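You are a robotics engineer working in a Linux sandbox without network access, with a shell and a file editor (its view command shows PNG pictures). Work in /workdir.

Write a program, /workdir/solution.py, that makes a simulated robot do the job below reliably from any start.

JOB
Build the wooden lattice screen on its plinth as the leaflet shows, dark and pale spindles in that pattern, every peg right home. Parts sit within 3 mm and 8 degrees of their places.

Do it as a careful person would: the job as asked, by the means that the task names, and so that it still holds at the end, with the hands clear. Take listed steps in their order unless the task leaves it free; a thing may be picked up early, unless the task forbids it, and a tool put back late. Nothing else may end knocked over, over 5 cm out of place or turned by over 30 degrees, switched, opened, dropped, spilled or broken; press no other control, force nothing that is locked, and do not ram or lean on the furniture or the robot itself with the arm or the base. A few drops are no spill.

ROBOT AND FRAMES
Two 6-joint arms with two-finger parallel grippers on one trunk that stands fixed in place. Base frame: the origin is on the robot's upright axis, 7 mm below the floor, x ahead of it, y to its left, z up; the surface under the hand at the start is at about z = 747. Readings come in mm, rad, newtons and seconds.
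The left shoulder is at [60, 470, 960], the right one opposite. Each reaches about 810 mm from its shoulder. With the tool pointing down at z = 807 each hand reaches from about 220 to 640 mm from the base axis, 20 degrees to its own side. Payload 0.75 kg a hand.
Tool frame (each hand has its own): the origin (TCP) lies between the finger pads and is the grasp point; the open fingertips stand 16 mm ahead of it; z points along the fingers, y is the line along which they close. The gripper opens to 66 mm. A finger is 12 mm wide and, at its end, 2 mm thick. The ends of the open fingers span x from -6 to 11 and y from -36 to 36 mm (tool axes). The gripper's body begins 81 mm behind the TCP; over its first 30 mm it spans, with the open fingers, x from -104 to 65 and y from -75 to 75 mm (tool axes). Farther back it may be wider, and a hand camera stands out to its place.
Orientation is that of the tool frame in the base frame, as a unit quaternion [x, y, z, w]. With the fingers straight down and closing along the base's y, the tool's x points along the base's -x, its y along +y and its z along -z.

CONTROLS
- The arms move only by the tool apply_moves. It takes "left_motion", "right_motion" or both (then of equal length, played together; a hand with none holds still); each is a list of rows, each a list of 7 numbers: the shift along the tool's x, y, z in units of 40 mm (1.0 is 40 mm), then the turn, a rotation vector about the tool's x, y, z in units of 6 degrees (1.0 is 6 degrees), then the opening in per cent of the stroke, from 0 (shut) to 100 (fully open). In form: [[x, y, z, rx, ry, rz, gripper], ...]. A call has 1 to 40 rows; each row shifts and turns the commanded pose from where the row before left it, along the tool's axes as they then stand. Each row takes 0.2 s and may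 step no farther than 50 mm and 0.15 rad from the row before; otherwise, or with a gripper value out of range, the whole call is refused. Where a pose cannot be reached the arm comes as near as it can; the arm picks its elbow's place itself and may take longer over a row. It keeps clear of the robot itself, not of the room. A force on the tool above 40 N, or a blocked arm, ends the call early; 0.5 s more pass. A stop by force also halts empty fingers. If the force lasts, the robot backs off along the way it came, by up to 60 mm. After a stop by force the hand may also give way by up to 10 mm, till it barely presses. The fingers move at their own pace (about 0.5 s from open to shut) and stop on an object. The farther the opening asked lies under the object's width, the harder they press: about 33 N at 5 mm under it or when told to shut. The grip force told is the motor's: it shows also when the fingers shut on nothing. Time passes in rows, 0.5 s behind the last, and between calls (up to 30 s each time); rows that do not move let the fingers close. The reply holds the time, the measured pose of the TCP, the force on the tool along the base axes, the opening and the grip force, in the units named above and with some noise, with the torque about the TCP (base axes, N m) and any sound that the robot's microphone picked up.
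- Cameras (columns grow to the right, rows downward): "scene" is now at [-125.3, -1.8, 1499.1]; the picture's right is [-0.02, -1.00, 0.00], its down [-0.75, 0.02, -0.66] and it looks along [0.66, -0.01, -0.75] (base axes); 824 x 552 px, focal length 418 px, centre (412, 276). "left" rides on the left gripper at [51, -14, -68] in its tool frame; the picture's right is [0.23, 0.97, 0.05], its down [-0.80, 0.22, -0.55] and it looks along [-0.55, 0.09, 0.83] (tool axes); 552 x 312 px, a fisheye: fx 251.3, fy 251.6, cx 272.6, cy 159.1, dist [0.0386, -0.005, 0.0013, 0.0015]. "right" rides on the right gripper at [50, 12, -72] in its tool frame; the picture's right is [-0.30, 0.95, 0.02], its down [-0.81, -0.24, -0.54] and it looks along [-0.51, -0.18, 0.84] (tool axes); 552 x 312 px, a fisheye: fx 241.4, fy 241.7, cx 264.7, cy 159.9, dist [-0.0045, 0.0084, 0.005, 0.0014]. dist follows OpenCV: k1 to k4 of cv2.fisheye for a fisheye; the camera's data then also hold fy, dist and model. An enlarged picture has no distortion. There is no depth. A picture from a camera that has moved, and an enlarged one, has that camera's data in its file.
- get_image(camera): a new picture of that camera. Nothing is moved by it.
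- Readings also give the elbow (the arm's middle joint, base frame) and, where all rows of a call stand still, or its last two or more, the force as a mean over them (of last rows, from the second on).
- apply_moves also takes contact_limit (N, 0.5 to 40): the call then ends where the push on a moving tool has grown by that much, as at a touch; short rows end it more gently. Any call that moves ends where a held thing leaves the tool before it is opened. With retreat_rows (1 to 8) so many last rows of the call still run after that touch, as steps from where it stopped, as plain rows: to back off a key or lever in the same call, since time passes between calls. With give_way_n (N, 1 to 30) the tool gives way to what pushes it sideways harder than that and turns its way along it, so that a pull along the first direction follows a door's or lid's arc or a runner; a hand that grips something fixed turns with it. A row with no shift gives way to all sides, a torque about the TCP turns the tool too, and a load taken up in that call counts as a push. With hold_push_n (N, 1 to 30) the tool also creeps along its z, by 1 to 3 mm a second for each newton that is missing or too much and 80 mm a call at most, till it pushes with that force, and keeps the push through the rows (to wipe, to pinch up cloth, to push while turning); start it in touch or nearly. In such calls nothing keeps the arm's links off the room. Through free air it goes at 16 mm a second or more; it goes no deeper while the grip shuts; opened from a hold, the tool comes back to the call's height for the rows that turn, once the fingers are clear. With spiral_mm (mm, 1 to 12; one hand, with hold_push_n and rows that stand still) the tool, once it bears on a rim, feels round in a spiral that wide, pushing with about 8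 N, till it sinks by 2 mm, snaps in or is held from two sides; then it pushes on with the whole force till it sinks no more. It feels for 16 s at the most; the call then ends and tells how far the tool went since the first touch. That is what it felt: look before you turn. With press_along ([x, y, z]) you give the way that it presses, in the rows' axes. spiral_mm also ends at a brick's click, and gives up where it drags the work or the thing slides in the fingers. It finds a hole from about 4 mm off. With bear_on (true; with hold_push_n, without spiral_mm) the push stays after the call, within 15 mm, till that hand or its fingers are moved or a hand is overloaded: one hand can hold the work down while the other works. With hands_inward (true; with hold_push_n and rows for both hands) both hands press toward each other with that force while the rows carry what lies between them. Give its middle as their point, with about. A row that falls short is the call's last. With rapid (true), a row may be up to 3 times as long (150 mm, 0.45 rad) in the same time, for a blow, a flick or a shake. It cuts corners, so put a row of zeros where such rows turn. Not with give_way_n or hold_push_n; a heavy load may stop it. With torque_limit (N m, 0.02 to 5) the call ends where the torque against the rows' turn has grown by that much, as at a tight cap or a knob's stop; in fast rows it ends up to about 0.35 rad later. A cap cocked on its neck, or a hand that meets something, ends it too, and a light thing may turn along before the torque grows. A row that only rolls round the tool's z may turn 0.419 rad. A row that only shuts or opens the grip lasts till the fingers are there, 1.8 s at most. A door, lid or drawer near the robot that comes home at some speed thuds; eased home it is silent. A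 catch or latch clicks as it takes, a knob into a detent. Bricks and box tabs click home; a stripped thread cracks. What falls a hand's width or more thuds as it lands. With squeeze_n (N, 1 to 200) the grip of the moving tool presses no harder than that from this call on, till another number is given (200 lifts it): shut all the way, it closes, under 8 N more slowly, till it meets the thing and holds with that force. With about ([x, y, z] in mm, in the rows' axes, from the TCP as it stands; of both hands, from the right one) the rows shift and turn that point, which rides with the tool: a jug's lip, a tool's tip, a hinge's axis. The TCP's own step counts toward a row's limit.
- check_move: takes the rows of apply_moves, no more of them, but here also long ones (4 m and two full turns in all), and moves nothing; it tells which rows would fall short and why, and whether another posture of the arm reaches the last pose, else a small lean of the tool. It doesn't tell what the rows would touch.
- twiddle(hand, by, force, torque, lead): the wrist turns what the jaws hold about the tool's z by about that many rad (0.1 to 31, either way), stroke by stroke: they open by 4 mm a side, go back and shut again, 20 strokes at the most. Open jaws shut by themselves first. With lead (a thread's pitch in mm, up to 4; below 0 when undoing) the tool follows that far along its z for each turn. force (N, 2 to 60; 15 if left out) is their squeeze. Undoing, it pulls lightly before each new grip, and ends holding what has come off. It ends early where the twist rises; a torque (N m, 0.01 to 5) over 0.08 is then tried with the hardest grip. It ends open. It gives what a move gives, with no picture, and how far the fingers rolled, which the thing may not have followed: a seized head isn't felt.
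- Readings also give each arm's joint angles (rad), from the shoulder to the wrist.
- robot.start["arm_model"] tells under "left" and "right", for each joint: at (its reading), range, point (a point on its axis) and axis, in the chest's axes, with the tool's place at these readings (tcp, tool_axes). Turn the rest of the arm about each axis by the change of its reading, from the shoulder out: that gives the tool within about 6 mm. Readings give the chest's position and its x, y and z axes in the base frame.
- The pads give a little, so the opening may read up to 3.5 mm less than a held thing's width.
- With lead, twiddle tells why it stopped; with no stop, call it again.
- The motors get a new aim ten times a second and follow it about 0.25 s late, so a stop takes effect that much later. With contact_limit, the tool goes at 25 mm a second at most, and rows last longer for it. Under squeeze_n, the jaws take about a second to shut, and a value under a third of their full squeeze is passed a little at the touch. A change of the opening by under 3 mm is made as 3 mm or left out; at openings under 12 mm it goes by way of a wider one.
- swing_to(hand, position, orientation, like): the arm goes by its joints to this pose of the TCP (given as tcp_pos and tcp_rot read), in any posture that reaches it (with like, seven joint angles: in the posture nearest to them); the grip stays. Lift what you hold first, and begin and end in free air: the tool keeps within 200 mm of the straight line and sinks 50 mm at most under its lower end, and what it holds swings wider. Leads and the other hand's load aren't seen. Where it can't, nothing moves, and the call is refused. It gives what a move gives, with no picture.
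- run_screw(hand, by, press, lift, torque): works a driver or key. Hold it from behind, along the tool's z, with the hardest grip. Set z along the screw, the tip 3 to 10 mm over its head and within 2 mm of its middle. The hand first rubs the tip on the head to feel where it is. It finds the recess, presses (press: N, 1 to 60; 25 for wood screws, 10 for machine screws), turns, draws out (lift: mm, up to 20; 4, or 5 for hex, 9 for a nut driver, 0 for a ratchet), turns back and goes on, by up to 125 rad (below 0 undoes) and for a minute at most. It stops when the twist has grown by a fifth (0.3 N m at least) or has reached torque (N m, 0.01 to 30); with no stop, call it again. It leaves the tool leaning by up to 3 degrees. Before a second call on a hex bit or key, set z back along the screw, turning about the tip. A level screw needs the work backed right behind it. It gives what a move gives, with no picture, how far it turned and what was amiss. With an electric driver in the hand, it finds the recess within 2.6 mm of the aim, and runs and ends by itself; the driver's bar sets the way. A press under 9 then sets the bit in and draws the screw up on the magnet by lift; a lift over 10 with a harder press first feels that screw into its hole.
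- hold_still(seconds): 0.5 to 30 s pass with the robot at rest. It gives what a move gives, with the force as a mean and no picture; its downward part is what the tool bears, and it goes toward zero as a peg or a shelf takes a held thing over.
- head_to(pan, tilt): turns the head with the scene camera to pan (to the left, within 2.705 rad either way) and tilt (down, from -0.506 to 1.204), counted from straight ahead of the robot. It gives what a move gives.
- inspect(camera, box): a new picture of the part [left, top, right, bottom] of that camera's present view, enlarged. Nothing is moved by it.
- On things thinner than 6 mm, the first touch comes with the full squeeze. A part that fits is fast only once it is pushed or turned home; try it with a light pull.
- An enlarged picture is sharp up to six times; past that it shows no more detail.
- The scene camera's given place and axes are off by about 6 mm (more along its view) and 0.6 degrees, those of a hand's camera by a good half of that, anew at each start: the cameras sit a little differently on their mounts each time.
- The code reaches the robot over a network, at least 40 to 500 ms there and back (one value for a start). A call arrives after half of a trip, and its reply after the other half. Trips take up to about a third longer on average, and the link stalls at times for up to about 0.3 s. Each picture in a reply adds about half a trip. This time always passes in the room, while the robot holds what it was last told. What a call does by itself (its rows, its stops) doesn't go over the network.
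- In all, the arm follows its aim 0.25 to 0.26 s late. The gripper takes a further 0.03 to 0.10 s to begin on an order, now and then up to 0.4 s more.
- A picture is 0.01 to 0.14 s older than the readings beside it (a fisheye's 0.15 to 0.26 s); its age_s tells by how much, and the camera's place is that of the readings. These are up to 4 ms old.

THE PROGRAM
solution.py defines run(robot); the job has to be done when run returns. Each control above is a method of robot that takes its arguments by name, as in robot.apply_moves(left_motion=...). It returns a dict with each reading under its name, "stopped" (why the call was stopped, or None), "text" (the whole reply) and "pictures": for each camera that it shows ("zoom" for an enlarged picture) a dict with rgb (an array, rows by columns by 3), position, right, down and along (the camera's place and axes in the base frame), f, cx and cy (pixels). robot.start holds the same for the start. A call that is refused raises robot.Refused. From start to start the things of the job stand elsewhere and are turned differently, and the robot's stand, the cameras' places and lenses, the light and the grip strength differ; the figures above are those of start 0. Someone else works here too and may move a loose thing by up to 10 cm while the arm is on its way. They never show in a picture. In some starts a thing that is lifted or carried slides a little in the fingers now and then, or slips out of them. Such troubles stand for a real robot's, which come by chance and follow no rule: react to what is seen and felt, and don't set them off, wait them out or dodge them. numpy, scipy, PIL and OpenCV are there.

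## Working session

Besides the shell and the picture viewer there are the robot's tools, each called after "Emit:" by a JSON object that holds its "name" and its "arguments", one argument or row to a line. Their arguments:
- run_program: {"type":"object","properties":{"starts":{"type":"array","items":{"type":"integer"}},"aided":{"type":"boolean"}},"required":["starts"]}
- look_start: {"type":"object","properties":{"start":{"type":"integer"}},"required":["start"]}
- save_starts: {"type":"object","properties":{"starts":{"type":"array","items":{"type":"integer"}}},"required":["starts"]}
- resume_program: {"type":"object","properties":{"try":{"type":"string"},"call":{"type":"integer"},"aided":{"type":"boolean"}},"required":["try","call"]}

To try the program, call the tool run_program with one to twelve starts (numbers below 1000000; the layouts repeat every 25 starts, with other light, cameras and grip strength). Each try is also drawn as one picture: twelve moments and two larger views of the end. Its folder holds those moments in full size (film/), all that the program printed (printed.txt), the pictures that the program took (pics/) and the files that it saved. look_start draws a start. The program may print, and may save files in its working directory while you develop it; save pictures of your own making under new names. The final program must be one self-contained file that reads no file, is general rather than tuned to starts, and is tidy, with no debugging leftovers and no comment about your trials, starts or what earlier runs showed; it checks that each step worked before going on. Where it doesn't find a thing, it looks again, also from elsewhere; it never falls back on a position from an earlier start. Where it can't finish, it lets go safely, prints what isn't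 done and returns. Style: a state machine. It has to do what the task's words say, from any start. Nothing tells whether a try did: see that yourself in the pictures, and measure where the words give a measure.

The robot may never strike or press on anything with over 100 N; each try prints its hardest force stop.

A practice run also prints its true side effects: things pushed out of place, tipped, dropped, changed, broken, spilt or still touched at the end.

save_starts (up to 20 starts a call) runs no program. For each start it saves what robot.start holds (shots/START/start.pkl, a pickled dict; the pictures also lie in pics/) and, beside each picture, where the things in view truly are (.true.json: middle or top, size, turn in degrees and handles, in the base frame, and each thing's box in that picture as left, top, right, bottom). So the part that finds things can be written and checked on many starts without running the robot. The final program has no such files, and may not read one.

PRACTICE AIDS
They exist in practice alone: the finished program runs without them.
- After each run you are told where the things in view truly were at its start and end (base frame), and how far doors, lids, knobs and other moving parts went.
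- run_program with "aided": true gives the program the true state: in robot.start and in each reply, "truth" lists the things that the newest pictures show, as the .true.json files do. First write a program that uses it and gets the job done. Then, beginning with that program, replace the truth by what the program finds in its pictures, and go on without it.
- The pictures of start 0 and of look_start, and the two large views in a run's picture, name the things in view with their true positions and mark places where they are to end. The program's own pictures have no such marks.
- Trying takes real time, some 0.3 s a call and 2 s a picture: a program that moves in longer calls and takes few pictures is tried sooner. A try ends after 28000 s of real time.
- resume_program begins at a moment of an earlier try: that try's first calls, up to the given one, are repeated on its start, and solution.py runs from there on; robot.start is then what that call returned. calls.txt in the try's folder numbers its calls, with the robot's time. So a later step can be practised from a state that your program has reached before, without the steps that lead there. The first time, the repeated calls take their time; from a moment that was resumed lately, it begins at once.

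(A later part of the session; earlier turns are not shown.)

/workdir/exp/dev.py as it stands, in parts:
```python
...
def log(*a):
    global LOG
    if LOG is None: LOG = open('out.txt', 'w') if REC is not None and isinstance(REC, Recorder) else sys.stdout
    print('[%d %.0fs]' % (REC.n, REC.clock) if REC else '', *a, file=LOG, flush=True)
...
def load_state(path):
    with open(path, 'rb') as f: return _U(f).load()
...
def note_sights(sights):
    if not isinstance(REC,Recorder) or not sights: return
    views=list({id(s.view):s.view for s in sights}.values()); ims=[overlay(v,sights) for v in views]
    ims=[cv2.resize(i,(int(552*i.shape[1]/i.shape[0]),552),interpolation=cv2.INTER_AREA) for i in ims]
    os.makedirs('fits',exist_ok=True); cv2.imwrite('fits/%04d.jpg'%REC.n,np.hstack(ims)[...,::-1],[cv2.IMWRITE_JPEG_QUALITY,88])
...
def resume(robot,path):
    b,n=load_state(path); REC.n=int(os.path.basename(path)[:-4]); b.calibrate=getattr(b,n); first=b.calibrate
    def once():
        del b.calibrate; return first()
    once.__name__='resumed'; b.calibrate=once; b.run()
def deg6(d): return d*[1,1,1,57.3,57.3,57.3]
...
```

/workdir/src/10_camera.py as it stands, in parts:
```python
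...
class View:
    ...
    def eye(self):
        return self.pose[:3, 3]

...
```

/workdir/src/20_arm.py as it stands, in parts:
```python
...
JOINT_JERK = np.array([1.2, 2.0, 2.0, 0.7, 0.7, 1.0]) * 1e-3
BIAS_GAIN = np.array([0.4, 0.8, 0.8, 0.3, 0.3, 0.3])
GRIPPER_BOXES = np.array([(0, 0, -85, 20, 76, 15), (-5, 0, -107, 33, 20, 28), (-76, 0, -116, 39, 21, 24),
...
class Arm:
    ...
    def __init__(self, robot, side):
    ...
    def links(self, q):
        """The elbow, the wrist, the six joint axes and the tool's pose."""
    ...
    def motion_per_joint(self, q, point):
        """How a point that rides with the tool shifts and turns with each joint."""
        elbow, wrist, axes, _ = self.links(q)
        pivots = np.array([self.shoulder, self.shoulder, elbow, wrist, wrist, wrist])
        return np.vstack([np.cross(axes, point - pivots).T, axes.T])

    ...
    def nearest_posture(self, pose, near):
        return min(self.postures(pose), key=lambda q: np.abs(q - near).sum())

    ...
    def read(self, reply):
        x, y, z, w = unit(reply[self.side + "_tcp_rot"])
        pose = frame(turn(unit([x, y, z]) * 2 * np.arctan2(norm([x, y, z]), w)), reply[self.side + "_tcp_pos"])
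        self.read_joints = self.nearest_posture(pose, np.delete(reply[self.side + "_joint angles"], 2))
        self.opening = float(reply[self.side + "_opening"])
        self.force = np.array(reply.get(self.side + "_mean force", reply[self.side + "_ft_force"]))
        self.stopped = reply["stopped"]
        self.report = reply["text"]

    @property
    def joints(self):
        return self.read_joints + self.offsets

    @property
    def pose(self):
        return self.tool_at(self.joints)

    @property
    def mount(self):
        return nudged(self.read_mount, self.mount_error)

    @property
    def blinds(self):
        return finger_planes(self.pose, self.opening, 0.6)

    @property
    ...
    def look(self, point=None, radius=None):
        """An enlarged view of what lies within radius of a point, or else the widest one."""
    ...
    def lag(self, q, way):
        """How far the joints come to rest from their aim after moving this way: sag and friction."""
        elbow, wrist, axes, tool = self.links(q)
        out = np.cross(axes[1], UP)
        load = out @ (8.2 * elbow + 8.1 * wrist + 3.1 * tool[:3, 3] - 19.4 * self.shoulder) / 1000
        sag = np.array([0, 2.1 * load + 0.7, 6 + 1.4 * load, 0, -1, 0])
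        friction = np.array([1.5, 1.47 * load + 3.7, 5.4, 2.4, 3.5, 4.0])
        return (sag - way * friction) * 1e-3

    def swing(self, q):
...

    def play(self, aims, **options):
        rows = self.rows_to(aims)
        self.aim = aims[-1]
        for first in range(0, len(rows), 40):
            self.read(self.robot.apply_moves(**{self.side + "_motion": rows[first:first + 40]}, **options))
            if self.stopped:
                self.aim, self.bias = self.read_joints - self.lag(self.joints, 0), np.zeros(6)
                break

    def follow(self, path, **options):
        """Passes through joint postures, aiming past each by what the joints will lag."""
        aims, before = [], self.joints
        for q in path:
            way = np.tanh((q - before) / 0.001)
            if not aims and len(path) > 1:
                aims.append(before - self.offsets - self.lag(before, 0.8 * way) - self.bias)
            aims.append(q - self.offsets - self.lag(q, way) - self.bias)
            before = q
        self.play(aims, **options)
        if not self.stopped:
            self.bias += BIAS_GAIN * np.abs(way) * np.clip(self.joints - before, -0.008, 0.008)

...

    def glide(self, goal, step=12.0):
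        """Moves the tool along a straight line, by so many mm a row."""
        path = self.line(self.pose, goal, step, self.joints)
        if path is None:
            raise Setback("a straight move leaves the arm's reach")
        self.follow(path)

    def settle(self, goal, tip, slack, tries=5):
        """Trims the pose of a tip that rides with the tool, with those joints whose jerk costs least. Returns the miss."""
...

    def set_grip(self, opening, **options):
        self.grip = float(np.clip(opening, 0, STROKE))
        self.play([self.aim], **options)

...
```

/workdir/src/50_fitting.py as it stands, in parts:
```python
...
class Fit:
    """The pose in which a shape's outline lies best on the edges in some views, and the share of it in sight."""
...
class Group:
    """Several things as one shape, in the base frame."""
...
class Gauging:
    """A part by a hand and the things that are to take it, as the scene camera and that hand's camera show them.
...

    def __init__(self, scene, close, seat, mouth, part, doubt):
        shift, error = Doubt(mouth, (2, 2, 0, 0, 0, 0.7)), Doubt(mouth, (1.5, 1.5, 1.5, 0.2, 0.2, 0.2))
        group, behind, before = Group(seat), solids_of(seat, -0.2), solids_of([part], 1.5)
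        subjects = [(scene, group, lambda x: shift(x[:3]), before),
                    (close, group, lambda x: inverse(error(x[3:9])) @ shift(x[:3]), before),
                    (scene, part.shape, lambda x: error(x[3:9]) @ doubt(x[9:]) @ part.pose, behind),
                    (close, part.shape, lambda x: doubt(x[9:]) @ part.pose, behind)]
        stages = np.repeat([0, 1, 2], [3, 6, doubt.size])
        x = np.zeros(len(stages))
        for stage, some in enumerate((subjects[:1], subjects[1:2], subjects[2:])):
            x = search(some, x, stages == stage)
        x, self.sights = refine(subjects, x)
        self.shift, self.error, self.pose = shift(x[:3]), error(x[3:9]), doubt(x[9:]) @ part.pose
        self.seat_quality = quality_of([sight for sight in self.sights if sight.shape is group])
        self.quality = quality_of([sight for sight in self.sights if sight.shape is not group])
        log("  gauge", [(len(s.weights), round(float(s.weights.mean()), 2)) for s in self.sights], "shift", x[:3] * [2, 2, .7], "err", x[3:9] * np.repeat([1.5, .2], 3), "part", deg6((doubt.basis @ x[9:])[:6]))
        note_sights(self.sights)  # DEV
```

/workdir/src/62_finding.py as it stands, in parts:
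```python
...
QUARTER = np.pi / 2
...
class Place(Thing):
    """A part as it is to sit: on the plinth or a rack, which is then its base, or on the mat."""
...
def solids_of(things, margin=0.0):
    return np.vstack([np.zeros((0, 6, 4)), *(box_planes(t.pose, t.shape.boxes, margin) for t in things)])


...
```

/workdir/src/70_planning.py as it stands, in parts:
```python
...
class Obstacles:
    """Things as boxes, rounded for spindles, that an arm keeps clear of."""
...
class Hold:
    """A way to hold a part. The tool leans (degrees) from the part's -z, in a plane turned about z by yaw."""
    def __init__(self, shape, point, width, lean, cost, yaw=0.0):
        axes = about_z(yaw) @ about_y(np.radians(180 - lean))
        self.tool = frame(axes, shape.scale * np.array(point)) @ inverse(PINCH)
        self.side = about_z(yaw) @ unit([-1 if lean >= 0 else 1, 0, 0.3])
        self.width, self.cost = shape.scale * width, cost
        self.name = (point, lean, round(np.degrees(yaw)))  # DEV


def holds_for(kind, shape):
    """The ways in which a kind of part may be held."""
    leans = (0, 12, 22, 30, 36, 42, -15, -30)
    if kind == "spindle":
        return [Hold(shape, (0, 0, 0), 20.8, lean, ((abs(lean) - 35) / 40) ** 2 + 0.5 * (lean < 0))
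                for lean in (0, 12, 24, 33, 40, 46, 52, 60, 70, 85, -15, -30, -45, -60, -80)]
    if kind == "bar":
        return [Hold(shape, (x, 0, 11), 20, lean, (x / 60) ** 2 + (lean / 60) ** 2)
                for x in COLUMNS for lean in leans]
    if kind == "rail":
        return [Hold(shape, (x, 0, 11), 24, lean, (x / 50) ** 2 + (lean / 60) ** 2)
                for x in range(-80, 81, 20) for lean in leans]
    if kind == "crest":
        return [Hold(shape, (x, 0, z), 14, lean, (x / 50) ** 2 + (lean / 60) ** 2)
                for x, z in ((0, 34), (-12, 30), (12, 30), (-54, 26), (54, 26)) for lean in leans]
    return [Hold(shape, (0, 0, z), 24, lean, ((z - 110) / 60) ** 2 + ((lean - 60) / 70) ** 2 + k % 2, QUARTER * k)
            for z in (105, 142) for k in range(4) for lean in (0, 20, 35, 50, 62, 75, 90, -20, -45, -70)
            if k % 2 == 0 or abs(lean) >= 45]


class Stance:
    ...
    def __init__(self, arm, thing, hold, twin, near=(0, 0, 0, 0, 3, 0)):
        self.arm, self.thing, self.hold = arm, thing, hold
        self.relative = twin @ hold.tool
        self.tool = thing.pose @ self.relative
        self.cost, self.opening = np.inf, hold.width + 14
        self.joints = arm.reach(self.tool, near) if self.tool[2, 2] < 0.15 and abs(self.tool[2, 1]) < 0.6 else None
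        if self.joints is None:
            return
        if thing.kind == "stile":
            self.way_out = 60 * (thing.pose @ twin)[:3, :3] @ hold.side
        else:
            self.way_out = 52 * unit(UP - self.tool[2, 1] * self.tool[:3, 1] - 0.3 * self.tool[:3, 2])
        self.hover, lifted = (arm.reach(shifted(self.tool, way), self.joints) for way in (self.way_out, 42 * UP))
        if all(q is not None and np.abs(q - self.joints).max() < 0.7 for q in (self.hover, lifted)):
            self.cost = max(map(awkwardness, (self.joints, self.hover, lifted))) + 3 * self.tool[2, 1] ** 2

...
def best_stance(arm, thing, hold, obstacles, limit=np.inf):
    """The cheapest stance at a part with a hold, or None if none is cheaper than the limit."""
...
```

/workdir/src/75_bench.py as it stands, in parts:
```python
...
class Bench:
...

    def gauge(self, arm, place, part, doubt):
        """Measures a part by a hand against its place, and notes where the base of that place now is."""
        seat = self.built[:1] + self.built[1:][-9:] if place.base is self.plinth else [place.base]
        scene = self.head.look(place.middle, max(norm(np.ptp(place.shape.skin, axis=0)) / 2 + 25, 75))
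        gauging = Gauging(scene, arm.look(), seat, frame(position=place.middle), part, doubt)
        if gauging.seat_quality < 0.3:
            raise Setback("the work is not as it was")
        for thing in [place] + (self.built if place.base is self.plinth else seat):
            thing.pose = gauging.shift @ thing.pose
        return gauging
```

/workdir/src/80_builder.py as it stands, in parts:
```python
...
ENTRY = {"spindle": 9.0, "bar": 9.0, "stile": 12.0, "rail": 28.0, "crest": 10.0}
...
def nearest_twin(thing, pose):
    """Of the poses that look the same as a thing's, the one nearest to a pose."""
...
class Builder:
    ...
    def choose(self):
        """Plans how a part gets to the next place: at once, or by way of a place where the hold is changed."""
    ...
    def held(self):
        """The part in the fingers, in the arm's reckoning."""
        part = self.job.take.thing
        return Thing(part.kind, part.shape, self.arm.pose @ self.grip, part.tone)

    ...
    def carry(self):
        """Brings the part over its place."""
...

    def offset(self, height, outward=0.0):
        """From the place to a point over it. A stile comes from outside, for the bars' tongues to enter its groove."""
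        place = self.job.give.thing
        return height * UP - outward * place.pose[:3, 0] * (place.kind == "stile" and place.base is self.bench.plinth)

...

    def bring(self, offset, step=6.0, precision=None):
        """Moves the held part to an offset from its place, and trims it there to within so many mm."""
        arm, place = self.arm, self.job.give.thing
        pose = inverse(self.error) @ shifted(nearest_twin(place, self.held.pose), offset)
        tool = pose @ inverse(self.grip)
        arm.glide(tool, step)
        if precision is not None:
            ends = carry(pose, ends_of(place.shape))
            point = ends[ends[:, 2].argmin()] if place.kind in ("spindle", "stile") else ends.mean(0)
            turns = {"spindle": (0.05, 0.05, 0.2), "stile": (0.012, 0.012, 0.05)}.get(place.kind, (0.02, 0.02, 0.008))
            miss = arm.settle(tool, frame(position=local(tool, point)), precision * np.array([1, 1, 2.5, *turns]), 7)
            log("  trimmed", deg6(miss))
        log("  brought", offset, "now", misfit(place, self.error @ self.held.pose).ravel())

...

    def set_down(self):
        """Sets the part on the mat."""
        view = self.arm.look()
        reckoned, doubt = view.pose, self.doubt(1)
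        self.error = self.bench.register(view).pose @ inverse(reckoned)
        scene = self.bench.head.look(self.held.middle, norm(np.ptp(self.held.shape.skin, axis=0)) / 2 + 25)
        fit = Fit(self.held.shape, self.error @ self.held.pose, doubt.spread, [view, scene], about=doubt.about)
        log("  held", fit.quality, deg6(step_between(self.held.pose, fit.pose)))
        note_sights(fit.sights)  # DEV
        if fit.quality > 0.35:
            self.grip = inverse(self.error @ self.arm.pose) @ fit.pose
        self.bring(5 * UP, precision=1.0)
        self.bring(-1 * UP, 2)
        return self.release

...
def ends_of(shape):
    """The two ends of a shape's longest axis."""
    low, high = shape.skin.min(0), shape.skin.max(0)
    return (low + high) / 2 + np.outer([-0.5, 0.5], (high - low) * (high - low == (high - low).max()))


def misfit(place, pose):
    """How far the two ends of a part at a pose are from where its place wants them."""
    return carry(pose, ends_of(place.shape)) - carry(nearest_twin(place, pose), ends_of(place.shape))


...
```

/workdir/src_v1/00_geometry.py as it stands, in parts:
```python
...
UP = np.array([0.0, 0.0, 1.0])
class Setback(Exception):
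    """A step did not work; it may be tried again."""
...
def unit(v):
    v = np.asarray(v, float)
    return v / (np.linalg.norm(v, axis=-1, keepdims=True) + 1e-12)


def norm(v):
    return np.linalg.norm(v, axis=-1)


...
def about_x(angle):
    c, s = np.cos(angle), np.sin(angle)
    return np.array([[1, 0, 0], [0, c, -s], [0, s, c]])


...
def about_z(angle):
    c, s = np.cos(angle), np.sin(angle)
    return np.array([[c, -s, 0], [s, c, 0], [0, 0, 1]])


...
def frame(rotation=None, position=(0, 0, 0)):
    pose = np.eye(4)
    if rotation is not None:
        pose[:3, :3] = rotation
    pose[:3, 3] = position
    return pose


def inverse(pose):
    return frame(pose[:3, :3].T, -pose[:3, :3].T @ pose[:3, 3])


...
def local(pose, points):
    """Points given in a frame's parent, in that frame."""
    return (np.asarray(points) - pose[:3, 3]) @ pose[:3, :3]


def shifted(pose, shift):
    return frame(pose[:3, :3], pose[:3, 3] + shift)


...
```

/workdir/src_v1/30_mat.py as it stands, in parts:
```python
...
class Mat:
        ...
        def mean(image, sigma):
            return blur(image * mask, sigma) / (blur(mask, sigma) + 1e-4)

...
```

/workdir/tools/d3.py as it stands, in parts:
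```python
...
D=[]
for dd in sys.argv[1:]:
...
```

View /workdir/start0/pics/000_scene.png

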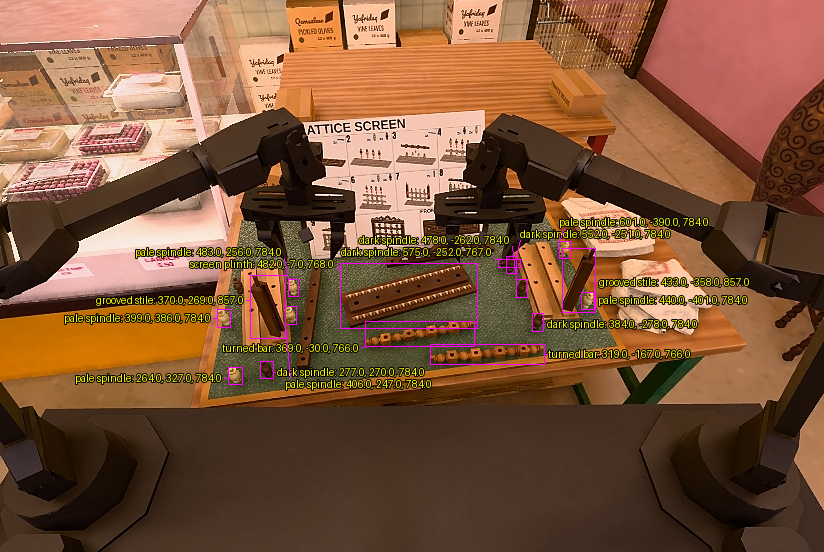

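```bash
cd /workdir && ls runs/017_start5 runs/017_start5/film && ls runs/017_start5/fits | tail -30 && awk -F'[][ ]' '$2>=650' runs/017_start5/out.txt | grep -v "trim " | cut -c1-230 | head -60
```

```text
runs/017_start5:
calls.txt
film
film.png
fits
out.txt
pics
printed.txt
rec.pkl
sight.pkl
solution.py
st

runs/017_start5/film:
00_0s.png
01_31s.png
02_75s.png
03_129s.png
04_180s.png
05_251s.png
06_311s.png
07_428s.png
08_591s.png
09_737s.png
10_863s.png
11_971s.png
0661.jpg
0670.jpg
0674.jpg
0688.jpg
0692.jpg
0696.jpg
0711.jpg
0715.jpg
0719.jpg
0731.jpg
0735.jpg
0739.jpg
0746.jpg
0751.jpg
0757.jpg
0770.jpg
0774.jpg
0788.jpg
0792.jpg
0796.jpg
0811.jpg
0815.jpg
0819.jpg
0836.jpg
0840.jpg
0844.jpg
0862.jpg
0866.jpg
0870.jpg
0889.jpg
[650 737s]   gauge [(634, 0.69), (455, 0.69), (41, 0.84), (131, 0.68)] shift [0.18 0.1  0.14] err [-0.5   0.29 -0.54 -0.07  0.09  0.25] part [-0.12  0.17 -0.11 -0.   -0.7  -0.49]
[650 737s]   inserted [ 0.2   0.12  0.21 -0.76  0.39  0.2 ]
[655 742s]   check [(140, 0.8), (27, 0.78)] [-0.47 -0.33 -0.05 -0.53 -0.04 -0.05]
[655 742s] JOB 15 stile None left cost 1.0 1.0 ((0, 0, 142), 35, 0) from [524.08 384.35 859.34] to [462.33 147.77 865.77]  [-0.07  0.38  1.64  0.68  1.11 -1.71] [ 0.51  0.35  1.67  0.64  0.79 -1.21]
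[655 742s] route 1 0.0
[656 747s] route 1 0.0
[661 751s]   refit [(87, 0.76), (135, 0.78)] [-1.72 -0.05  0.31 -0.03 -0.02  0.14] err [-0.29 -0.29 -0.02]
[664 756s]   at part [ 0.44 -0.76 -0.95 -0.21 -0.28  0.06]
[665 757s]   shut 23.0 23.63817316862513
[666 759s] route 1 0.0
[670 761s]   gauge [(1141, 0.68), (34, 0.71), (116, 0.8), (70, 0.71)] shift [-0.44  0.03  0.12] err [ 0.04  0.12  0.42 -0.03 -0.02 -0.11] part [ 0.19  0.27  0.94  0.49 -0.18 -0.26]
[671 763s]   brought [-2.57 10.69 18.82] now [-1.83 10.87 18.64 -0.91 10.27 18.64]
[674 764s]   gauge [(1139, 0.67), (87, 0.65), (122, 0.84), (70, 0.75)] shift [ 0.01 -0.01 -0.01] err [ 0.12  0.68  0.4  -0.04  0.06 -0.15] part [-0.16 -0.    0.46  0.04 -0.05 -0.  ]
[676 766s]   trimmed [-0.19 -0.11 -0.93 -0.01 -0.01  0.34]
[676 766s]   brought [-2.1   8.75 15.32] now [-1.92  8.86 16.24 -1.88  8.82 16.24]
[684 774s]   trimmed [ 0.94 -1.38  1.67  0.04  0.11  0.47]
[684 774s]   brought [ 0.    0.   14.82] now [-0.94  1.38 13.15 -1.31  1.51 13.15]
[685 776s]   brought [0. 0. 0.] now [ 3.54 -6.36 10.96  0.5  -3.03 10.91]
[688 777s]   gauge [(1112, 0.53), (84, 0.36), (80, 0.83), (70, 0.79)] shift [ 4.43 -8.7  -0.99] err [ 0.01  0.86  0.91 -0.1  -0.02  0.03] part [-0.44  0.23  0.    0.14  2.01  0.07]
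[688 777s]   inserted [-2.05  7.33 11.69 -3.45  4.18 11.66]
[692 780s]   gauge [(1112, 0.51), (93, 0.46), (88, 0.85), (70, 0.79)] shift [-2.94  1.64  0.21] err [ 0.82  1.37 -0.83 -0.03  0.19  0.03] part [-0.46  0.04  0.12  0.   -0.07  0.11]
[693 782s]   brought [-2.43 10.73 18.82] now [-1.23  8.78 19.71 -2.94  8.99 19.7 ]
[696 784s]   gauge [(1165, 0.59), (22, 0.84), (121, 0.82), (70, 0.81)] shift [-2.43  6.95  1.  ] err [-0.84  1.2   0.96 -0.03  0.08 -0.12] part [ 0.27 -0.3   0.09 -0.12  0.03 -0.18]
[703 790s]   trimmed [ 0.35 -0.12  0.47 -0.19 -0.05 -0.  ]
[703 790s]   brought [-2.14  8.74 15.32] now [-2.49  8.86 14.85 -2.3   8.2  14.85]
[707 794s]   trimmed [-0.51  0.1  -0.28  0.29  0.19 -0.4 ]
[707 794s]   brought [ 0.    0.   14.82] now [ 0.51 -0.1  15.09 -0.13  0.91 15.09]
[708 796s]   brought [0. 0. 0.] now [ 3.76 -7.71 10.59  1.73 -2.68 10.51]
[711 798s]   gauge [(1106, 0.43), (76, 0.55), (89, 0.84), (68, 0.76)] shift [ 5.38 -9.02  0.59] err [ 1.42  1.6  -0.95  0.08 -0.14  0.04] part [-0.26 -0.33 -0.3   0.33  2.63  0.11]
[711 798s]   inserted [-1.63  8.45  8.97 -1.48  4.5   8.93]
[715 801s]   gauge [(1109, 0.45), (34, 0.82), (96, 0.85), (68, 0.65)] shift [-3.65  1.71  0.09] err [-0.18  0.69 -0.24  0.07 -0.06 -0.02] part [-0.28  0.02 -0.94  0.13  0.04  0.42]
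[716 802s]   brought [-2.74 10.65 18.82] now [-2.24  9.32 18.29 -3.12  8.6  18.28]
[719 804s]   gauge [(1122, 0.47), (25, 0.83), (100, 0.83), (67, 0.64)] shift [-0.66  3.37 -0.31] err [-0.39  0.23  0.88 -0.06 -0.05 -0.03] part [ 0.57  0.25  0.4  -0.02  0.24  0.01]
[722 807s]   trimmed [ 0.25 -0.19  0.78 -0.18 -0.21  0.02]
[722 807s]   brought [-2.19  8.73 15.32] now [-2.44  8.92 14.54 -1.73  8.29 14.54]
[727 812s]   trimmed [-0.33  0.6   0.21  0.4   0.23 -0.12]
[727 812s]   brought [ 0.    0.   14.82] now [ 0.33 -0.6  14.61 -0.48  0.77 14.6 ]
[728 813s]   brought [0. 0. 0.] now [ 3.85 -7.75 11.78  2.21 -2.26 11.7 ]
[731 815s]   gauge [(1095, 0.47), (42, 0.38), (96, 0.8), (70, 0.72)] shift [ 4.51 -1.3  -0.32] err [ 0.73  0.59  0.24 -0.06 -0.12  0.14] part [-0.25 -0.14  0.1   0.4   2.93  0.09]
[731 815s]   inserted [-2.24  0.96 11.16 -0.58 -3.05 11.11]
[735 818s]   gauge [(1094, 0.47), (31, 0.58), (96, 0.82), (69, 0.75)] shift [-4.7   2.36  0.38] err [-0.14  0.55  0.67 -0.06  0.02 -0.04] part [-0.42 -0.01 -0.15  0.22 -0.29  0.53]
[736 820s]   brought [-2.69 10.67 18.82] now [-2.61  9.96 18.45 -2.19  8.9  18.45]
[739 821s]   gauge [(1121, 0.57), (22, 0.79), (120, 0.86), (70, 0.6)] shift [-1.95  2.09  0.21] err [-0.8   0.31  0.63 -0.02  0.03 -0.02] part [-0.4  -0.26 -0.55 -0.03  0.01 -0.09]
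[740 822s]   trimmed [-0.04 -0.2   0.22 -0.08  0.21  0.4 ]
[740 822s]   brought [-2.23  8.72 15.32] now [-2.19  8.92 15.1  -2.92  8.65 15.09]
[742 825s]   trimmed [ 0.15 -0.21  0.21  0.25  0.11 -0.16]
[742 825s]   brought [ 0.    0.   14.82] now [-0.15  0.21 14.61 -0.52  1.07 14.61]
[743 827s]   brought [0. 0. 0.] now [ 2.55 -5.83  8.72  2.2  -1.84  8.68]
[746 828s]   gauge [(1093, 0.56), (31, 0.7), (89, 0.83), (69, 0.7)] shift [ 1.46 -0.   -0.3 ] err [-0.24  1.18  1.26 -0.05  0.04 -0.08] part [ 3.97 -0.5   3.59 -0.09  2.2   0.17]
[746 828s]   inserted [-0.12  0.94  3.96  1.14 -2.39  3.92]
[751 833s]   check [(78, 0.8), (109, 0.8)] [-0.43  0.67  0.82 -0.47  1.29  0.82]
[751 833s] JOB 16 stile None right cost 1.2 1.2 ((0, 0, 105), 75, 0) from [ 421.83 -356.88  859.29] to [ 523.59 -101.51  865.77]  [ 0.8   0.35  2.51  1.18 -1.19 -0.27] [ 0.32  0.95  1.13  1.38  1.38 -2.05]
[751 833s] route 1 0.0
[752 835s] route 1 1.5278611755371116
[757 842s]   refit [(68, 0.79), (74, 0.79)] [ 0.39 -0.25  1.09 -0.12 -0.4  -0.83] err [ 0.52  0.61 -0.04]
[760 846s]   at part [-0.13  0.51  0.24 -0.04  0.07  0.16]
[761 848s]   shut 23.0 23.63817316862513
[762 849s] route 3 15.416083093865225
[764 852s] REFUSED swing_to it found no way there; nothing moved
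[770 865s]   gauge [(1109, 0.52), (11, 0.76), (138, 0.81), (47, 0.75)] shift [-0.22  0.41  0.13] err [-0.6  -1.28 -0.46 -0.08 -0.04  0.11] part [-0.65 -0.09 -0.46  1.23  0.41  0.21]
```

```bash
cd /workdir && cat tools/d4.py; for s in 0 5 7; do echo "== $s"; grep -E "inserted|JOB" runs/017_start$s/out.txt | awk '{if($3=="JOB") printf "\n%s %s %s %s:", $4,$5,$7,$14; else {gsub(/[\[\]]/,""); printf " (%s %s %s)", $4,$5,$6}}'; done
```

```text
exec(open('/workdir/tools/d3.py').read())
def tipmiss(e):
    a=e['a']; way=np.tanh((e['q1']-e['q0'])/0.001); res=e['q1']-e['a1']-a.lag(e['q1']+a.offsets,way); return res*1000,way
for lab,sel in (('swing',lambda e:e['k']==0),('first glide',lambda e:e['k']==1 and e['rows']>1 and e['rows']<10),('descent',lambda e:e['k']>1 and 4<=e['rows']<8 and e['op']<25 and e['q1'][1]>e['q0'][1]+.004),('trim',lambda e:e['rows']==1 and e['k']>1 and np.abs(e['a1']-e['a0']).max()>1e-4)):
    E=[e for e in D if sel(e) and np.abs(tipmiss(e)[0]).max()<40]; Rr=np.array([tipmiss(e)[0] for e in E]); W=np.array([tipmiss(e)[1] for e in E])
    print(lab,len(E))
    for s in (1,-1): print('  way',s,'mean',np.array([Rr[W[:,j]*s>.8,j].mean() for j in range(6)]),'sd',np.array([Rr[W[:,j]*s>.8,j].std() for j in range(6)]),(W*s>.8).sum(0))
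    T=[]
    for e,r in zip(E,Rr):
        a=e['a']; p=carry(a.tool_at(e['q1']),[0,0,25]); v=a.motion_per_joint(e['q1'],p)[:3]@r/1000; o=unit((p-a.shoulder)*[1,1,0]); T.append([v@o,v@np.cross(UP,o),v[2]])
    print('  tip',np.mean(T,0),np.std(T,0))
== 0

1 spindle right 33,: (-0.35 -0.11 0.21)
2 spindle right 24,: (-0.15 0.08 7.55) (-0.55 -0.52 2.09)
3 spindle right 24,: (0.38 0.55 7.57) (-0.76 -1.07 1.58)
4 spindle right 46,: (-0.06 -0.22 0.15)
5 bar left 36,: (-0.23 0.3 0.07)
6 spindle left 33,: (0.36 0.1 0.46)
7 spindle left 12,:
7 spindle right 33,: (0.34 -0.21 0.52)
8 spindle right 33,: (0.2 0.17 0.62)
9 spindle left -45,: (0.46 -1. 7.71) (-0.44 -0.23 0.41)
10 bar left 36,: (0.24 -0.56 2.2)
11 spindle left 33,: (-0.4 0.53 0.8)== 5

1 spindle left 12,: (1.15 -0.56 8.14) (1.36 -1.15 7.57) (-0.13 0.44 0.94)
2 spindle right 24,: (-0.23 0.15 1.55)
3 spindle left 24,: (1.17 -0.78 7.45) (-0.31 -0.52 2.31)
4 spindle right 46,: (3.4 4.97 8.98) (-0.75 -0.18 0.31)
5 bar left 30,: (-0.15 -1.26 4.12) (1.64 -1.36 2.23)
6 spindle left 33,: (0.44 0.56 0.14)
7 spindle left 46,: (-0.72 -0.25 0.36)
8 spindle right 40,: (0.28 -0.05 0.)
9 spindle right 70,: (-0.12 -0.16 0.81)
10 bar left 30,: (0.81 -0.66 3.45)
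11 spindle left 70,: (1.06 -0.45 0.36)
12 spindle right 85,: (-0.51 -0.42 0.3)
13 spindle left 52,: (-0.05 -0.58 1.19)
14 spindle right 85,: (0.2 0.12 0.21)
15 stile left 35,: (-2.05 7.33 11.69) (-1.63 8.45 8.97) (-2.24 0.96 11.16) (-0.12 0.94 3.96)
16 stile right 75,: (2.14 -5.44 11.78) (0.64 -5.64 0.95) (-0.03 -6.71 11.37) (1.13 -6.71 11.79) (-0.79 0.84 11.3)== 7

1 spindle left 24,: (-0.29 0.15 0.54)
2 spindle right 12,: (0.1 -0.07 0.19)
3 spindle right 40,: (-0.61 0.03 0.01)
4 spindle right 24,: (-0.09 0.39 1.66)
5 bar right 22,: (-0.38 -0.99 0.37)
6 spindle left 33,: (0.05 0.59 1.47)
7 spindle left 52,: (0.32 -0.66 1.9)
8 spindle left 46,: (0.61 -0.9 2.4)
9 spindle left 52,: (-0.3 -0.29 1.6)
```

```bash
cd /workdir && cat tools/d3.py | head -30; cat > tools/d5.py <<'EOF'
exec(open('/workdir/tools/d3.py').read())
def feats(e):
    a=e['a']; q=e['q1']+a.offsets; elbow,wrist,axes,tool=a.links(q); out=np.cross(axes[1],UP); t=tool[:3,3]
    L1=out@(8.2*elbow+8.1*wrist+3.1*t-19.4*a.shoulder)/1000
    L2=out@(8.1*wrist+3.1*t-11.2*elbow)/1000
    L3=axes[3]@np.cross(t-wrist,-UP)*3.1/1000; L4=axes[4]@np.cross(t-wrist,-UP)*3.1/1000
    return np.array([0,L1,L2,L3,L4,0])
for lab,sel in (('swing',lambda e:e['k']==0),('glide',lambda e:e['k']>=1 and 1<e['rows']<10),('trim',lambda e:e['rows']==1 and e['k']>1 and np.abs(e['a1']-e['a0']).max()>1e-4)):
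    E=[e for e in D if sel(e)]; print(lab,len(E))
    L=np.array([feats(e) for e in E]); R=np.array([e['q1']-e['a1'] for e in E])*1000; dq=np.array([e['q1']-e['q0'] for e in E])*1000
    for j in range(6):
        m=(np.abs(dq[:,j])>(1.2 if lab=='trim' else 4))&(np.abs(R).max(1)<45); w=np.sign(dq[m,j]); X=np.c_[np.ones(m.sum()),L[m,j],-w,-w*np.abs(L[m,j])]; y=R[m,j]; wt=np.ones(len(y))
        for _ in range(10):
            c=np.linalg.solve((X.T*wt)@X+1e-3*np.eye(4),(X.T*wt)@y); r=y-X@c; s=1.48*np.median(abs(r)); wt=1/(1+(r/(2*s))**2)
        print('  j%d n=%d sag %.1f + %.2f L, fric %.1f + %.2f L; sd %.1f; L %.1f..%.1f'%(j,m.sum(),*c,s,L[m,j].min(),L[m,j].max()))
EOF
python3 tools/d5.py
```

```text
exec(open('/workdir/tools/lib.py').read())
D=[]
for dd in sys.argv[1:]:
  for d in sorted(glob.glob('runs/%s*'%dd)):
    d=d[5:]; R=records(d); b,_=load_state(sorted(glob.glob('runs/%s/st/*'%d))[0]); A={a.side:a for a in b.bench.arms}; aim={}; k={}
    for a in A.values(): a.read(R[0][3])
    for n,name,kw,r in R[1:]:
        if not isinstance(r,dict) or name not in('swing_to','apply_moves'): continue
        side=kw.get('hand') or ('left' if 'left_motion' in kw else 'right'); a=A[side]; q0=a.read_joints; a0=aim.get(side,q0)
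        if name=='swing_to': aim[side]=np.delete(kw['like'],2); k[side]=0; rows=0
        else:
            P=a.tool_at(a0); q=a0
            for row in kw[side+'_motion']: P=P@frame(turn(np.radians(6*np.array(row[3:6]))),40*np.array(row[:3])); q=a.nearest_posture(P,q)
            aim[side]=q; k[side]=k.get(side,0)+1; rows=len(kw[side+'_motion'])
        a.read(r); D.append(dict(d=d,n=n,a=a,q0=q0,q1=a.read_joints,a0=a0,a1=aim[side],k=k[side],rows=rows,op=a.opening))
swing 0Traceback (most recent call last):
  File "/workdir/tools/d5.py", line 12, in <module>
    m=(np.abs(dq[:,j])>(1.2 if lab=='trim' else 4))&(np.abs(R).max(1)<45); w=np.sign(dq[m,j]); X=np.c_[np.ones(m.sum()),L[m,j],-w,-w*np.abs(L[m,j])]; y=R[m,j]; wt=np.ones(len(y))
              ~~^^^^^
IndexError: too many indices for array: array is 1-dimensional, but 2 were indexed
```

```bash
cd /workdir && python3 tools/d5.py 017
```

```text
swing 240
  j0 n=156 sag 0.8 + 0.00 L, fric 1.6 + 0.00 L; sd 3.0; L 0.0..0.0
  j1 n=240 sag 1.1 + 2.64 L, fric 5.0 + 1.40 L; sd 1.9; L 1.2..9.0
  j2 n=187 sag 1.6 + 1.81 L, fric 6.4 + 0.04 L; sd 3.6; L 1.2..3.9
  j3 n=174 sag -0.2 + 21.15 L, fric 1.9 + -4.83 L; sd 3.5; L -0.5..0.3
  j4 n=192 sag 0.0 + 9.42 L, fric 3.9 + -7.53 L; sd 3.6; L -0.3..0.6
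  j5 n=195 sag 0.3 + 0.00 L, fric 2.2 + 0.00 L; sd 4.9; L 0.0..0.0
glide 277
  j0 n=97 sag -0.3 + 0.00 L, fric 2.9 + 0.00 L; sd 1.9; L 0.0..0.0
  j1 n=269 sag 2.0 + 2.55 L, fric 5.3 + 1.44 L; sd 2.5; L 3.3..9.0
  j2 n=210 sag 0.2 + 2.57 L, fric 6.6 + 0.04 L; sd 4.2; L 0.9..3.9
  j3 n=237 sag 0.3 + 13.47 L, fric 2.2 + -1.84 L; sd 5.3; L -0.6..0.4
  j4 n=264 sag 0.2 + 5.87 L, fric 4.6 + -4.21 L; sd 4.4; L -0.4..0.6
  j5 n=251 sag -0.3 + 0.00 L, fric 2.1 + 0.00 L; sd 6.4; L 0.0..0.0
trim 299
  j0 n=68 sag -1.1 + 0.00 L, fric 2.7 + 0.00 L; sd 2.7; L 0.0..0.0
  j1 n=132 sag 8.1 + 1.32 L, fric 17.0 + -1.00 L; sd 7.4; L 3.3..9.0
  j2 n=179 sag 2.8 + 1.66 L, fric -0.3 + 0.50 L; sd 6.6; L 0.9..3.6
  j3 n=231 sag -1.0 + 13.49 L, fric 1.0 + 0.05 L; sd 4.3; L -0.5..0.4
  j4 n=242 sag -0.9 + 7.17 L, fric 2.2 + -2.53 L; sd 4.4; L -0.4..0.6
  j5 n=243 sag -0.2 + 0.00 L, fric 0.9 + 0.00 L; sd 5.4; L 0.0..0.0
```

```bash
cd /workdir && cat > tools/d6.py <<'EOF'
exec(open('/workdir/tools/d5.py').read().split('for lab')[0])
def res(e):
    L=feats(e); w=np.tanh((e['q1']-e['q0'])/.003)
    return (e['q1']-e['a1'])*1000-(np.array([0,1.5,1,0,0,0])+np.array([0,2.6,2.1,17,8,0])*L-w*np.array([2.2,5.1+1.42*L[1],6.5,1.8,2.8,2.2])),w
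for key in sorted({(e['d'],e['a'].side) for e in D}):
    E=[e for e in D if (e['d'],e['a'].side)==key and e['k']<=1 and e['rows']!=1 and np.abs(res(e)[0]).max()<30]
    R=np.array([res(e)[0] for e in E]); W=np.array([res(e)[1] for e in E])
    print(key,len(E),'mean',R.mean(0).round(1),'fric',(-(R*W).sum(0)/(W*W).sum(0)).round(1),'sd',R.std(0).round(1))
E=[e for e in D if e['k']==0 and np.abs(res(e)[0]).max()<30]
import matplotlib
EOF
python3 tools/d6.py 017 2>&1 | head -8; cat tools/plot.py | head -30
```

```text
('017_start0', 'left') 45 mean [-0.3  1.1 -0.8  1.  -0.4 -1.1] fric [-1.8 -1.7 -1.8  0.4 -0.8 -0.5] sd [3.5 5.  4.4 4.2 3.8 4.7]
('017_start0', 'right') 47 mean [ 0.8 -0.9  0.2 -0.6 -1.1  0.3] fric [-1.  -0.8 -1.4  0.1 -0.8 -0.8] sd [2.7 3.5 4.4 4.9 3.8 5.3]
('017_start5', 'left') 61 mean [ 0.9 -0.1 -0.3 -1.   0.3  0.9] fric [-0.1 -0.4  0.4  0.1 -0.7 -0. ] sd [2.8 4.5 4.7 4.2 3.7 5.8]
('017_start5', 'right') 54 mean [ 0.4 -0.4 -0.2 -0.4 -0.2  0.7] fric [ 0.3 -1.1  0.2 -0.1  0.2  0.3] sd [2.2 5.4 4.3 3.2 3.3 3.9]
('017_start7', 'left') 39 mean [-0.   0.3  0.1  1.5 -0.1 -1.9] fric [-1.1 -1.   0.4 -0.9  0.8  0.6] sd [2.4 2.9 3.2 6.7 3.2 7.3]
('017_start7', 'right') 36 mean [ 0.2 -0.2 -0.  -0.7  0.   1.4] fric [-0.9 -0.1  0.2 -1.1  0.8 -1. ] sd [2.6 1.6 4.2 5.2 4.1 5.5]
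Traceback (most recent call last):
  File "/workdir/tools/d6.py", line 10, in <module>
import numpy as np, cv2
COL=[(200,30,30),(30,140,30),(30,30,220),(0,0,0),(200,0,200),(0,160,200),(160,160,0),(120,120,120)]
def panel(series,title='',w=330,h=260,lines=True,equal=False):
    im=np.full((h,w,3),255,np.uint8)
    X=np.concatenate([s[0] for s in series]);Y=np.concatenate([s[1] for s in series])
    x0,x1,y0,y1=np.nanmin(X),np.nanmax(X),np.nanmin(Y),np.nanmax(Y)
    if x1==x0:x1+=1
    if y1==y0:y1+=1
    f=lambda x,y:(int(40+(x-x0)/(x1-x0)*(w-50)),int(h-20-(y-y0)/(y1-y0)*(h-40)))
    for v in np.linspace(y0,y1,5): cv2.line(im,f(x0,v),f(x1,v),(225,225,225)); cv2.putText(im,'%.3g'%v,(0,f(0,v)[1]+4),0,.35,(0,0,0))
    for v in np.linspace(x0,x1,5): cv2.line(im,f(v,y0),f(v,y1),(225,225,225)); cv2.putText(im,'%.3g'%v,(f(v,0)[0]-15,h-4),0,.35,(0,0,0))
    for i,(x,y) in enumerate(series):
        p=[f(a,b) for a,b in zip(x,y) if np.isfinite(a+b)]
        for a in p: cv2.circle(im,a,2 if len(p)<300 else 1,COL[i%8],-1)
        if lines: cv2.polylines(im,[np.array(p)],False,COL[i%8],1,cv2.LINE_AA)
    cv2.putText(im,title,(45,12),0,.45,(0,0,0)); return im
def grid(ims,n,path=None,rgb=False):
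    h=max(i.shape[0] for i in ims);w=max(i.shape[1] for i in ims)
    W=np.zeros((h*((len(ims)+n-1)//n),w*n,3),np.uint8)
    for k,i in enumerate(ims):
        if i.ndim==2:i=np.dstack([i]*3)
        W[k//n*h:k//n*h+i.shape[0],k%n*w:k%n*w+i.shape[1]]=i
    if path: cv2.imwrite(path,W[...,::-1] if rgb else W)
    return W
```

```bash
cd /workdir && cp -r src src_v2 && python3 - <<'EOF'
import re
def sub(path, old, new):
    s=open(path).read(); assert s.count(old)==1,(path,old,s.count(old)); open(path,'w').write(s.replace(old,new))
A='src/20_arm.py'
sub(A,'''        out = np.cross(axes[1], UP)
        load = out @ (8.2 * elbow + 8.1 * wrist + 3.1 * tool[:3, 3] - 19.4 * self.shoulder) / 1000
        sag = np.array([0, 2.1 * load + 0.7, 6 + 1.4 * load, 0, -1, 0])
        friction = np.array([1.5, 1.47 * load + 3.7, 5.4, 2.4, 3.5, 4.0])
        return (sag - way * friction) * 1e-3
''','''        hand = 3.1 * (tool[:3, 3] - wrist)
        fore = hand + 11.2 * (wrist - elbow)
        whole = fore + 19.4 * (elbow - self.shoulder)
        loads = (np.cross(axes, UP) * [whole, whole, fore, hand, hand, hand]).sum(1) / 1000
        sag = np.array([0, 1.5, 1, 0, 0, 0]) + loads * [0, 2.6, 2.1, 17, 8, 0]
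        friction = np.array([2.0, 4.6 + 1.42 * loads[1], 6.1, 1.8, 2.8, 2.2])
        return (sag - way * friction) * 1e-3
''')
sub(A,'''BIAS_GAIN =''','''JOINT_STIFFNESS = np.array([43, 265, 227, 78, 37, 10.4]) * 1e3
BIAS_GAIN =''')
sub(A,'''    def follow(self, path, **options):
        """Passes through joint postures, aiming past each by what the joints will lag."""''','''    def follow(self, path, free=True):
        """Passes through joint postures, aiming past each by what the joints will lag. In free air it learns from the miss."""''')
sub(A,'''        self.play(aims, **options)
        if not self.stopped:''','''        self.play(aims)
        if free and not self.stopped:''')
sub(A,'''    def glide(self, goal, step=12.0):''','''    def glide(self, goal, step=12.0, free=True):''')
sub(A,'''        self.follow(path)

''','''        self.follow(path, free)

    def press(self, point, forces):
        """Lets a point that rides with the tool bear on something with one force after another."""
        torques = np.array(forces) @ self.motion_per_joint(self.joints, point)[:3]
        self.play([self.read_joints - self.lag(self.joints, np.tanh(torque / 50)) - self.bias + torque / JOINT_STIFFNESS
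                   for torque in torques])

''')
sub(A,"def play(self, aims, **options):","def play(self, aims):")
sub(A,"rows[first:first + 40]}, **options))","rows[first:first + 40]}))")
sub(A,'''    def set_grip(self, opening, **options):''','''    def set_grip(self, opening):''')
sub(A,"self.play([self.aim], **options)","self.play([self.aim])")
P='src/70_planning.py'
sub(P,'''        self.side = about_z(yaw) @ unit([-1 if lean >= 0 else 1, 0, 0.3])
''','')
sub(P,'''    return [Hold(shape, (0, 0, z), 24, lean, ((z - 110) / 60) ** 2 + ((lean - 60) / 70) ** 2 + k % 2, QUARTER * k)
            for z in (105, 142) for k in range(4) for lean in (0, 20, 35, 50, 62, 75, 90, -20, -45, -70)
            if k % 2 == 0 or abs(lean) >= 45]''','''    return [Hold(shape, (0, 0, z), 24, lean, ((lean + 15) / 60) ** 2 + (lean > 10) + k % 2, QUARTER * k)
            for z in (142, 105) for k in range(4) for lean in (0, 20, 35, 50, 70, -12, -24, -36, -50, -65, -80)
            if k % 2 == 0 or abs(lean) >= 45]''')
sub(P,"self.way_out = 60 * (thing.pose @ twin)[:3, :3] @ hold.side","self.way_out = -64 * self.tool[:3, 2]")
F='src/50_fitting.py'
sub(F,"def __init__(self, scene, close, seat, mouth, part, doubt):","def __init__(self, scene, close, seat, others, mouth, part, doubt):")
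sub(F,"group, behind, before = Group(seat), solids_of(seat, -0.2), solids_of([part], 1.5)","group, behind, before = Group(seat), solids_of(seat + others, -0.2), solids_of([part] + others, 1.5)")
B='src/75_bench.py'
s=open(B).read(); i=s.index('    def gauge(')
s=s[:i]+'''    def gauge(self, arm, place, part, doubt):
        """Measures a part by a hand against its place, and notes where the base of that place now is."""
        moved = self.built if place.base is self.plinth else [place.base]
        seat = moved[:1] + (moved[1:][-9:] if place.kind != "stile" else [])
        others = [thing for thing in moved if thing not in seat]
        scene = self.head.look(place.middle, max(place.size / 2 + 25, 75))
        gauging = Gauging(scene, arm.look(), seat, others, frame(position=place.pose[:3, 3]), part, doubt)
        if gauging.seat_quality < 0.3:
            raise Setback("the work is not as it was")
        for thing in [place] + moved:
            thing.pose = gauging.shift @ thing.pose
        return gauging

    def sway(self):
        """How far the upper bar and its spindles stand off their places, along the plinth."""
        upper = [thing for thing in self.built if thing.kind in ("bar", "spindle")][-5:]
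        middle = upper[0].middle
        fit = Fit(Group(upper), frame(), (3, 1.5, 0.5, 0, 0, 0.3), [self.head.look(middle, 110)], about=upper[0].pose)
        note_sights(fit.sights)  # DEV
        log("  sway", local(upper[0].pose, carry(fit.pose, middle)) - [0, 0, 10], fit.quality)
        return (carry(fit.pose, middle) - middle) @ self.plinth.pose[:3, 0]
'''
open(B,'w').write(s)
sub('src/62_finding.py','''    @property
    def middle(self):''','''    @property
    def size(self):
        return norm(np.ptp(self.shape.skin, axis=0))

    @property
    def middle(self):''')
U='src/80_builder.py'
s=open(U).read(); i=s.index('    def bring('); j=s.index('    def set_down(')
s=s[:i]+'''    def tool_for(self, pose):
        """The tool pose that puts the held part at a pose."""
        return inverse(self.error) @ pose @ inverse(self.grip)

    @property
    def foot(self):
        """The point of the held part that meets its seat first."""
        ends = carry(self.held.pose, ends_of(self.place.shape))
        return ends[ends[:, 2].argmin()] if self.place.kind in ("spindle", "stile") else ends.mean(0)

    @property
    def height(self):
        """How far the held part is over its place."""
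        return misfit(self.place, self.error @ self.held.pose)[:, 2].mean()

    def bring(self, offset, step=6.0, precision=None, free=True):
        """Moves the held part to an offset from its place, and trims it there to within so many mm."""
        arm, place = self.arm, self.place
        tool = self.tool_for(shifted(nearest_twin(place, self.held.pose), offset))
        arm.glide(tool, step, free)
        if precision is not None:
            turns = {"spindle": (0.05, 0.05, 0.2), "stile": (0.015, 0.015, 0.06)}.get(place.kind, (0.02, 0.02, 0.008))
            miss = arm.settle(tool, frame(position=local(arm.pose, self.foot)), precision * np.array([1, 1, 2.5, *turns]), 7)
            log("  trimmed", deg6(miss))
        log("  brought", offset, "now", misfit(place, self.error @ self.held.pose).ravel(), "out", unit((self.foot - arm.shoulder)[:2]))

    def align(self):
        """Lines the part up just over its holes."""
        self.gauge(1)
        self.bring(self.offset(self.entry + 7, 11))
        self.gauge(0.4)
        return self.engage if self.offset(0, 1).any() else self.insert

    def engage(self):
        """Rocks a stile onto the tongues of the bars. While one of them is not in the groove, the bars are pushed aside."""
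        upright = self.bench.sway()
        self.bring(self.offset(self.entry + 6, 8.5), precision=0.7)
        self.bring(self.offset(self.entry + 6, 3), 2, 0.8)
        for amount in (0.035, 0.05):
            pose = shifted(self.place.pose, self.offset(self.entry + 6, 3)) @ frame(position=-40 * UP)
            tools = [self.tool_for(pose @ frame(about_x(amount * np.sin(phase))) @ frame(position=40 * UP))
                     for phase in np.linspace(0.5, 2 * np.pi, 12)]
            self.arm.follow([self.arm.nearest_posture(tool, self.arm.joints) for tool in tools])
            outward = -misfit(self.place, self.error @ self.held.pose).mean(0) @ self.place.pose[:3, 0]
            log("  rocked", outward, misfit(self.place, self.error @ self.held.pose).ravel())
            if abs(self.bench.sway() - upright) < 1.2 and outward < 4:
                return self.insert
        self.bring(self.offset(self.entry + 7, 12), 3)
        return self.try_again

    def insert(self):
        """Lowers the part home. A peg that sticks in the mouth of its hole is worked in, or else lined up anew."""
        inward = unit((self.arm.links(self.arm.joints)[1] + 0.1 * self.arm.shoulder - 1.1 * self.foot) * [1, 1, 0])
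        across = np.cross(UP, inward)
        self.bring((self.entry + 3) * UP + 0.5 * inward, 3, 0.55)
        self.bring((self.entry - 5) * UP + 0.8 * inward, 2.5, free=False)
        for push in (0.2, 0.5):
            if self.height > self.entry - 2.5:
                self.arm.press(self.foot, [push * inward + side * across - 2 * UP for side in (0, 0, 0.3, -0.3, 0)])
                log("  pressed", misfit(self.place, self.error @ self.held.pose).ravel())
        if self.place.kind == "rail" and self.height < self.entry - 2.5:
            self.bring((self.entry - 9) * UP, 3, free=False)
            misses = self.gauge(0.6)
            log("  half", misses.ravel())
        if self.height < self.entry - 2.5:
            self.bring(-0.5 * UP, 3, free=False)
        misses = self.gauge(0.6)
        log("  inserted", misses.ravel())
        if misses[:, 2].max() < 4.5 and norm(misses[:, :2]).min() < 2.5 and norm(misses[:, :2]).max() < 6:
            return self.release
        self.arm.glide(shifted(self.arm.pose, (self.entry + 8 - misses[:, 2].min()) * UP), 5)
        return self.try_again

    def try_again(self):
        self.tries += 1
        if self.tries > 4:
            raise Setback(f"the {self.place.kind} does not go home")
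        return self.align

'''+s[j:]
s=s.replace('''    def offset(self, height''','''    @property
    def place(self):
        return self.job.give.thing

    @property
    def entry(self):
        return ENTRY[self.place.kind] * self.place.shape.scale

    def offset(self, height''')
open(U,'w').write(s)
EOF
cat > exp/r1.py <<'EOF'
def run(robot): resume(robot,'/workdir/runs/017_start5/st/655.pkl')
EOF
python3 tools/build.py dev exp/r1.py && cat > tools/f1.py <<'EOF'
exec(open('/workdir/tools/lib.py').read())
for p in sys.argv[1:]:
    b,n=load_state('runs/'+p); t=time.time(); print(p,n,[(t.kind,t.tone,t.middle.round()) for t in b.bench.loose if t.kind!='spindle']); print(b.choose().__name__,time.time()-t)
EOF
python3 tools/f1.py 017_start5/st/655.pkl; ls -t runs/017_start7/st | head -2
```

```text
017_start5/st/655.pkl choose [('rack', None, array([434., 337., 764.])), ('rack', None, array([ 513., -311.,  764.])), ('rail', None, array([416., 225., 764.])), ('crest', None, array([ 463., -185.,  781.])), ('stile', None, array([ 422., -357.,  859.])), ('stile', None, array([524., 384., 859.]))]
 JOB 15 stile None left cost 0.8 0.8 ((0, 0, 142), -24, 180) from [524.08 384.35 859.34] to [462.33 147.77 865.77]  [0.   0.38 1.58 0.45 1.12 1.61] [0.55 0.39 1.54 0.36 0.94 2.18]
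approach 0.14385271072387695
389.pkl
365.pkl
```

```bash
cd /workdir && python3 tools/f1.py 017_start7/st/389.pkl; cat > tools/f2.py <<'EOF'
exec(open('/workdir/tools/lib.py').read())
b,n=load_state('runs/017_start7/st/389.pkl'); B=b.bench
bar=[t for t in B.loose if t.kind=='bar'][0]; print(bar.pose, B.plinth.pose)
kind,tone,pose=b.steps[len(B.built)-1]; shape=B.shapes[kind]
place=Place(kind, shape, B.plinth.pose @ frame(pose[:3, :3], shape.scale * pose[:3, 3]), tone, B.plinth)
for arm in B.arms:
  for th in (bar,place):
    ob=Obstacles([t for t in B.things if t is not th])
    print(arm.side,[(h.name[0][0],h.name[1],round(s.cost,1)) for h in holds_for('bar',shape) for s in [best_stance(arm,th,h,ob)] if s])
EOF
python3 tools/f2.py | sed 's/np.float64//g'
```

```text
017_start7/st/389.pkl search [('rack', None, array([ 466., -327.,  749.])), ('rack', None, array([531., 296., 749.])), ('rail', None, array([486., 188., 749.])), ('crest', None, array([ 443., -225.,  765.])), ('bar', None, array([ 679., -351.,  750.])), ('stile', None, array([ 564., -304.,  843.])), ('stile', None, array([634., 295., 843.]))]
search 1.1519496440887451
[[  -0.92   -0.      0.39  675.38]
 [   0.39    0.      0.92 -359.84]
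 [  -0.      1.      0.    750.06]
 [   0.      0.      0.      1.  ]] [[ -0.34   0.94   0.   486.65]
 [ -0.94  -0.34   0.   -21.21]
 [  0.     0.     1.   740.3 ]
 [  0.     0.     0.     1.  ]]
left []
left []
right []
right [((-78.0), 12, (0.5)), ((-78.0), 22, (0.4)), ((-78.0), 30, (0.4)), ((-78.0), 36, (0.5)), ((-78.0), 42, (0.5)), ((-26.0), 22, (0.8)), ((-26.0), 30, (0.4)), ((-26.0), 36, (0.4)), ((-26.0), 42, (0.9)), ((-26.0), -30, (1.7)), ((26.0), 30, (1.5)), ((26.0), 36, (0.8)), ((26.0), 42, (1.2)), ((26.0), -15, (2.0)), ((26.0), -30, (0.8)), ((78.0), 0, (2.6)), ((78.0), 42, (2.8)), ((78.0), -15, (0.9)), ((78.0), -30, (0.8))]
```

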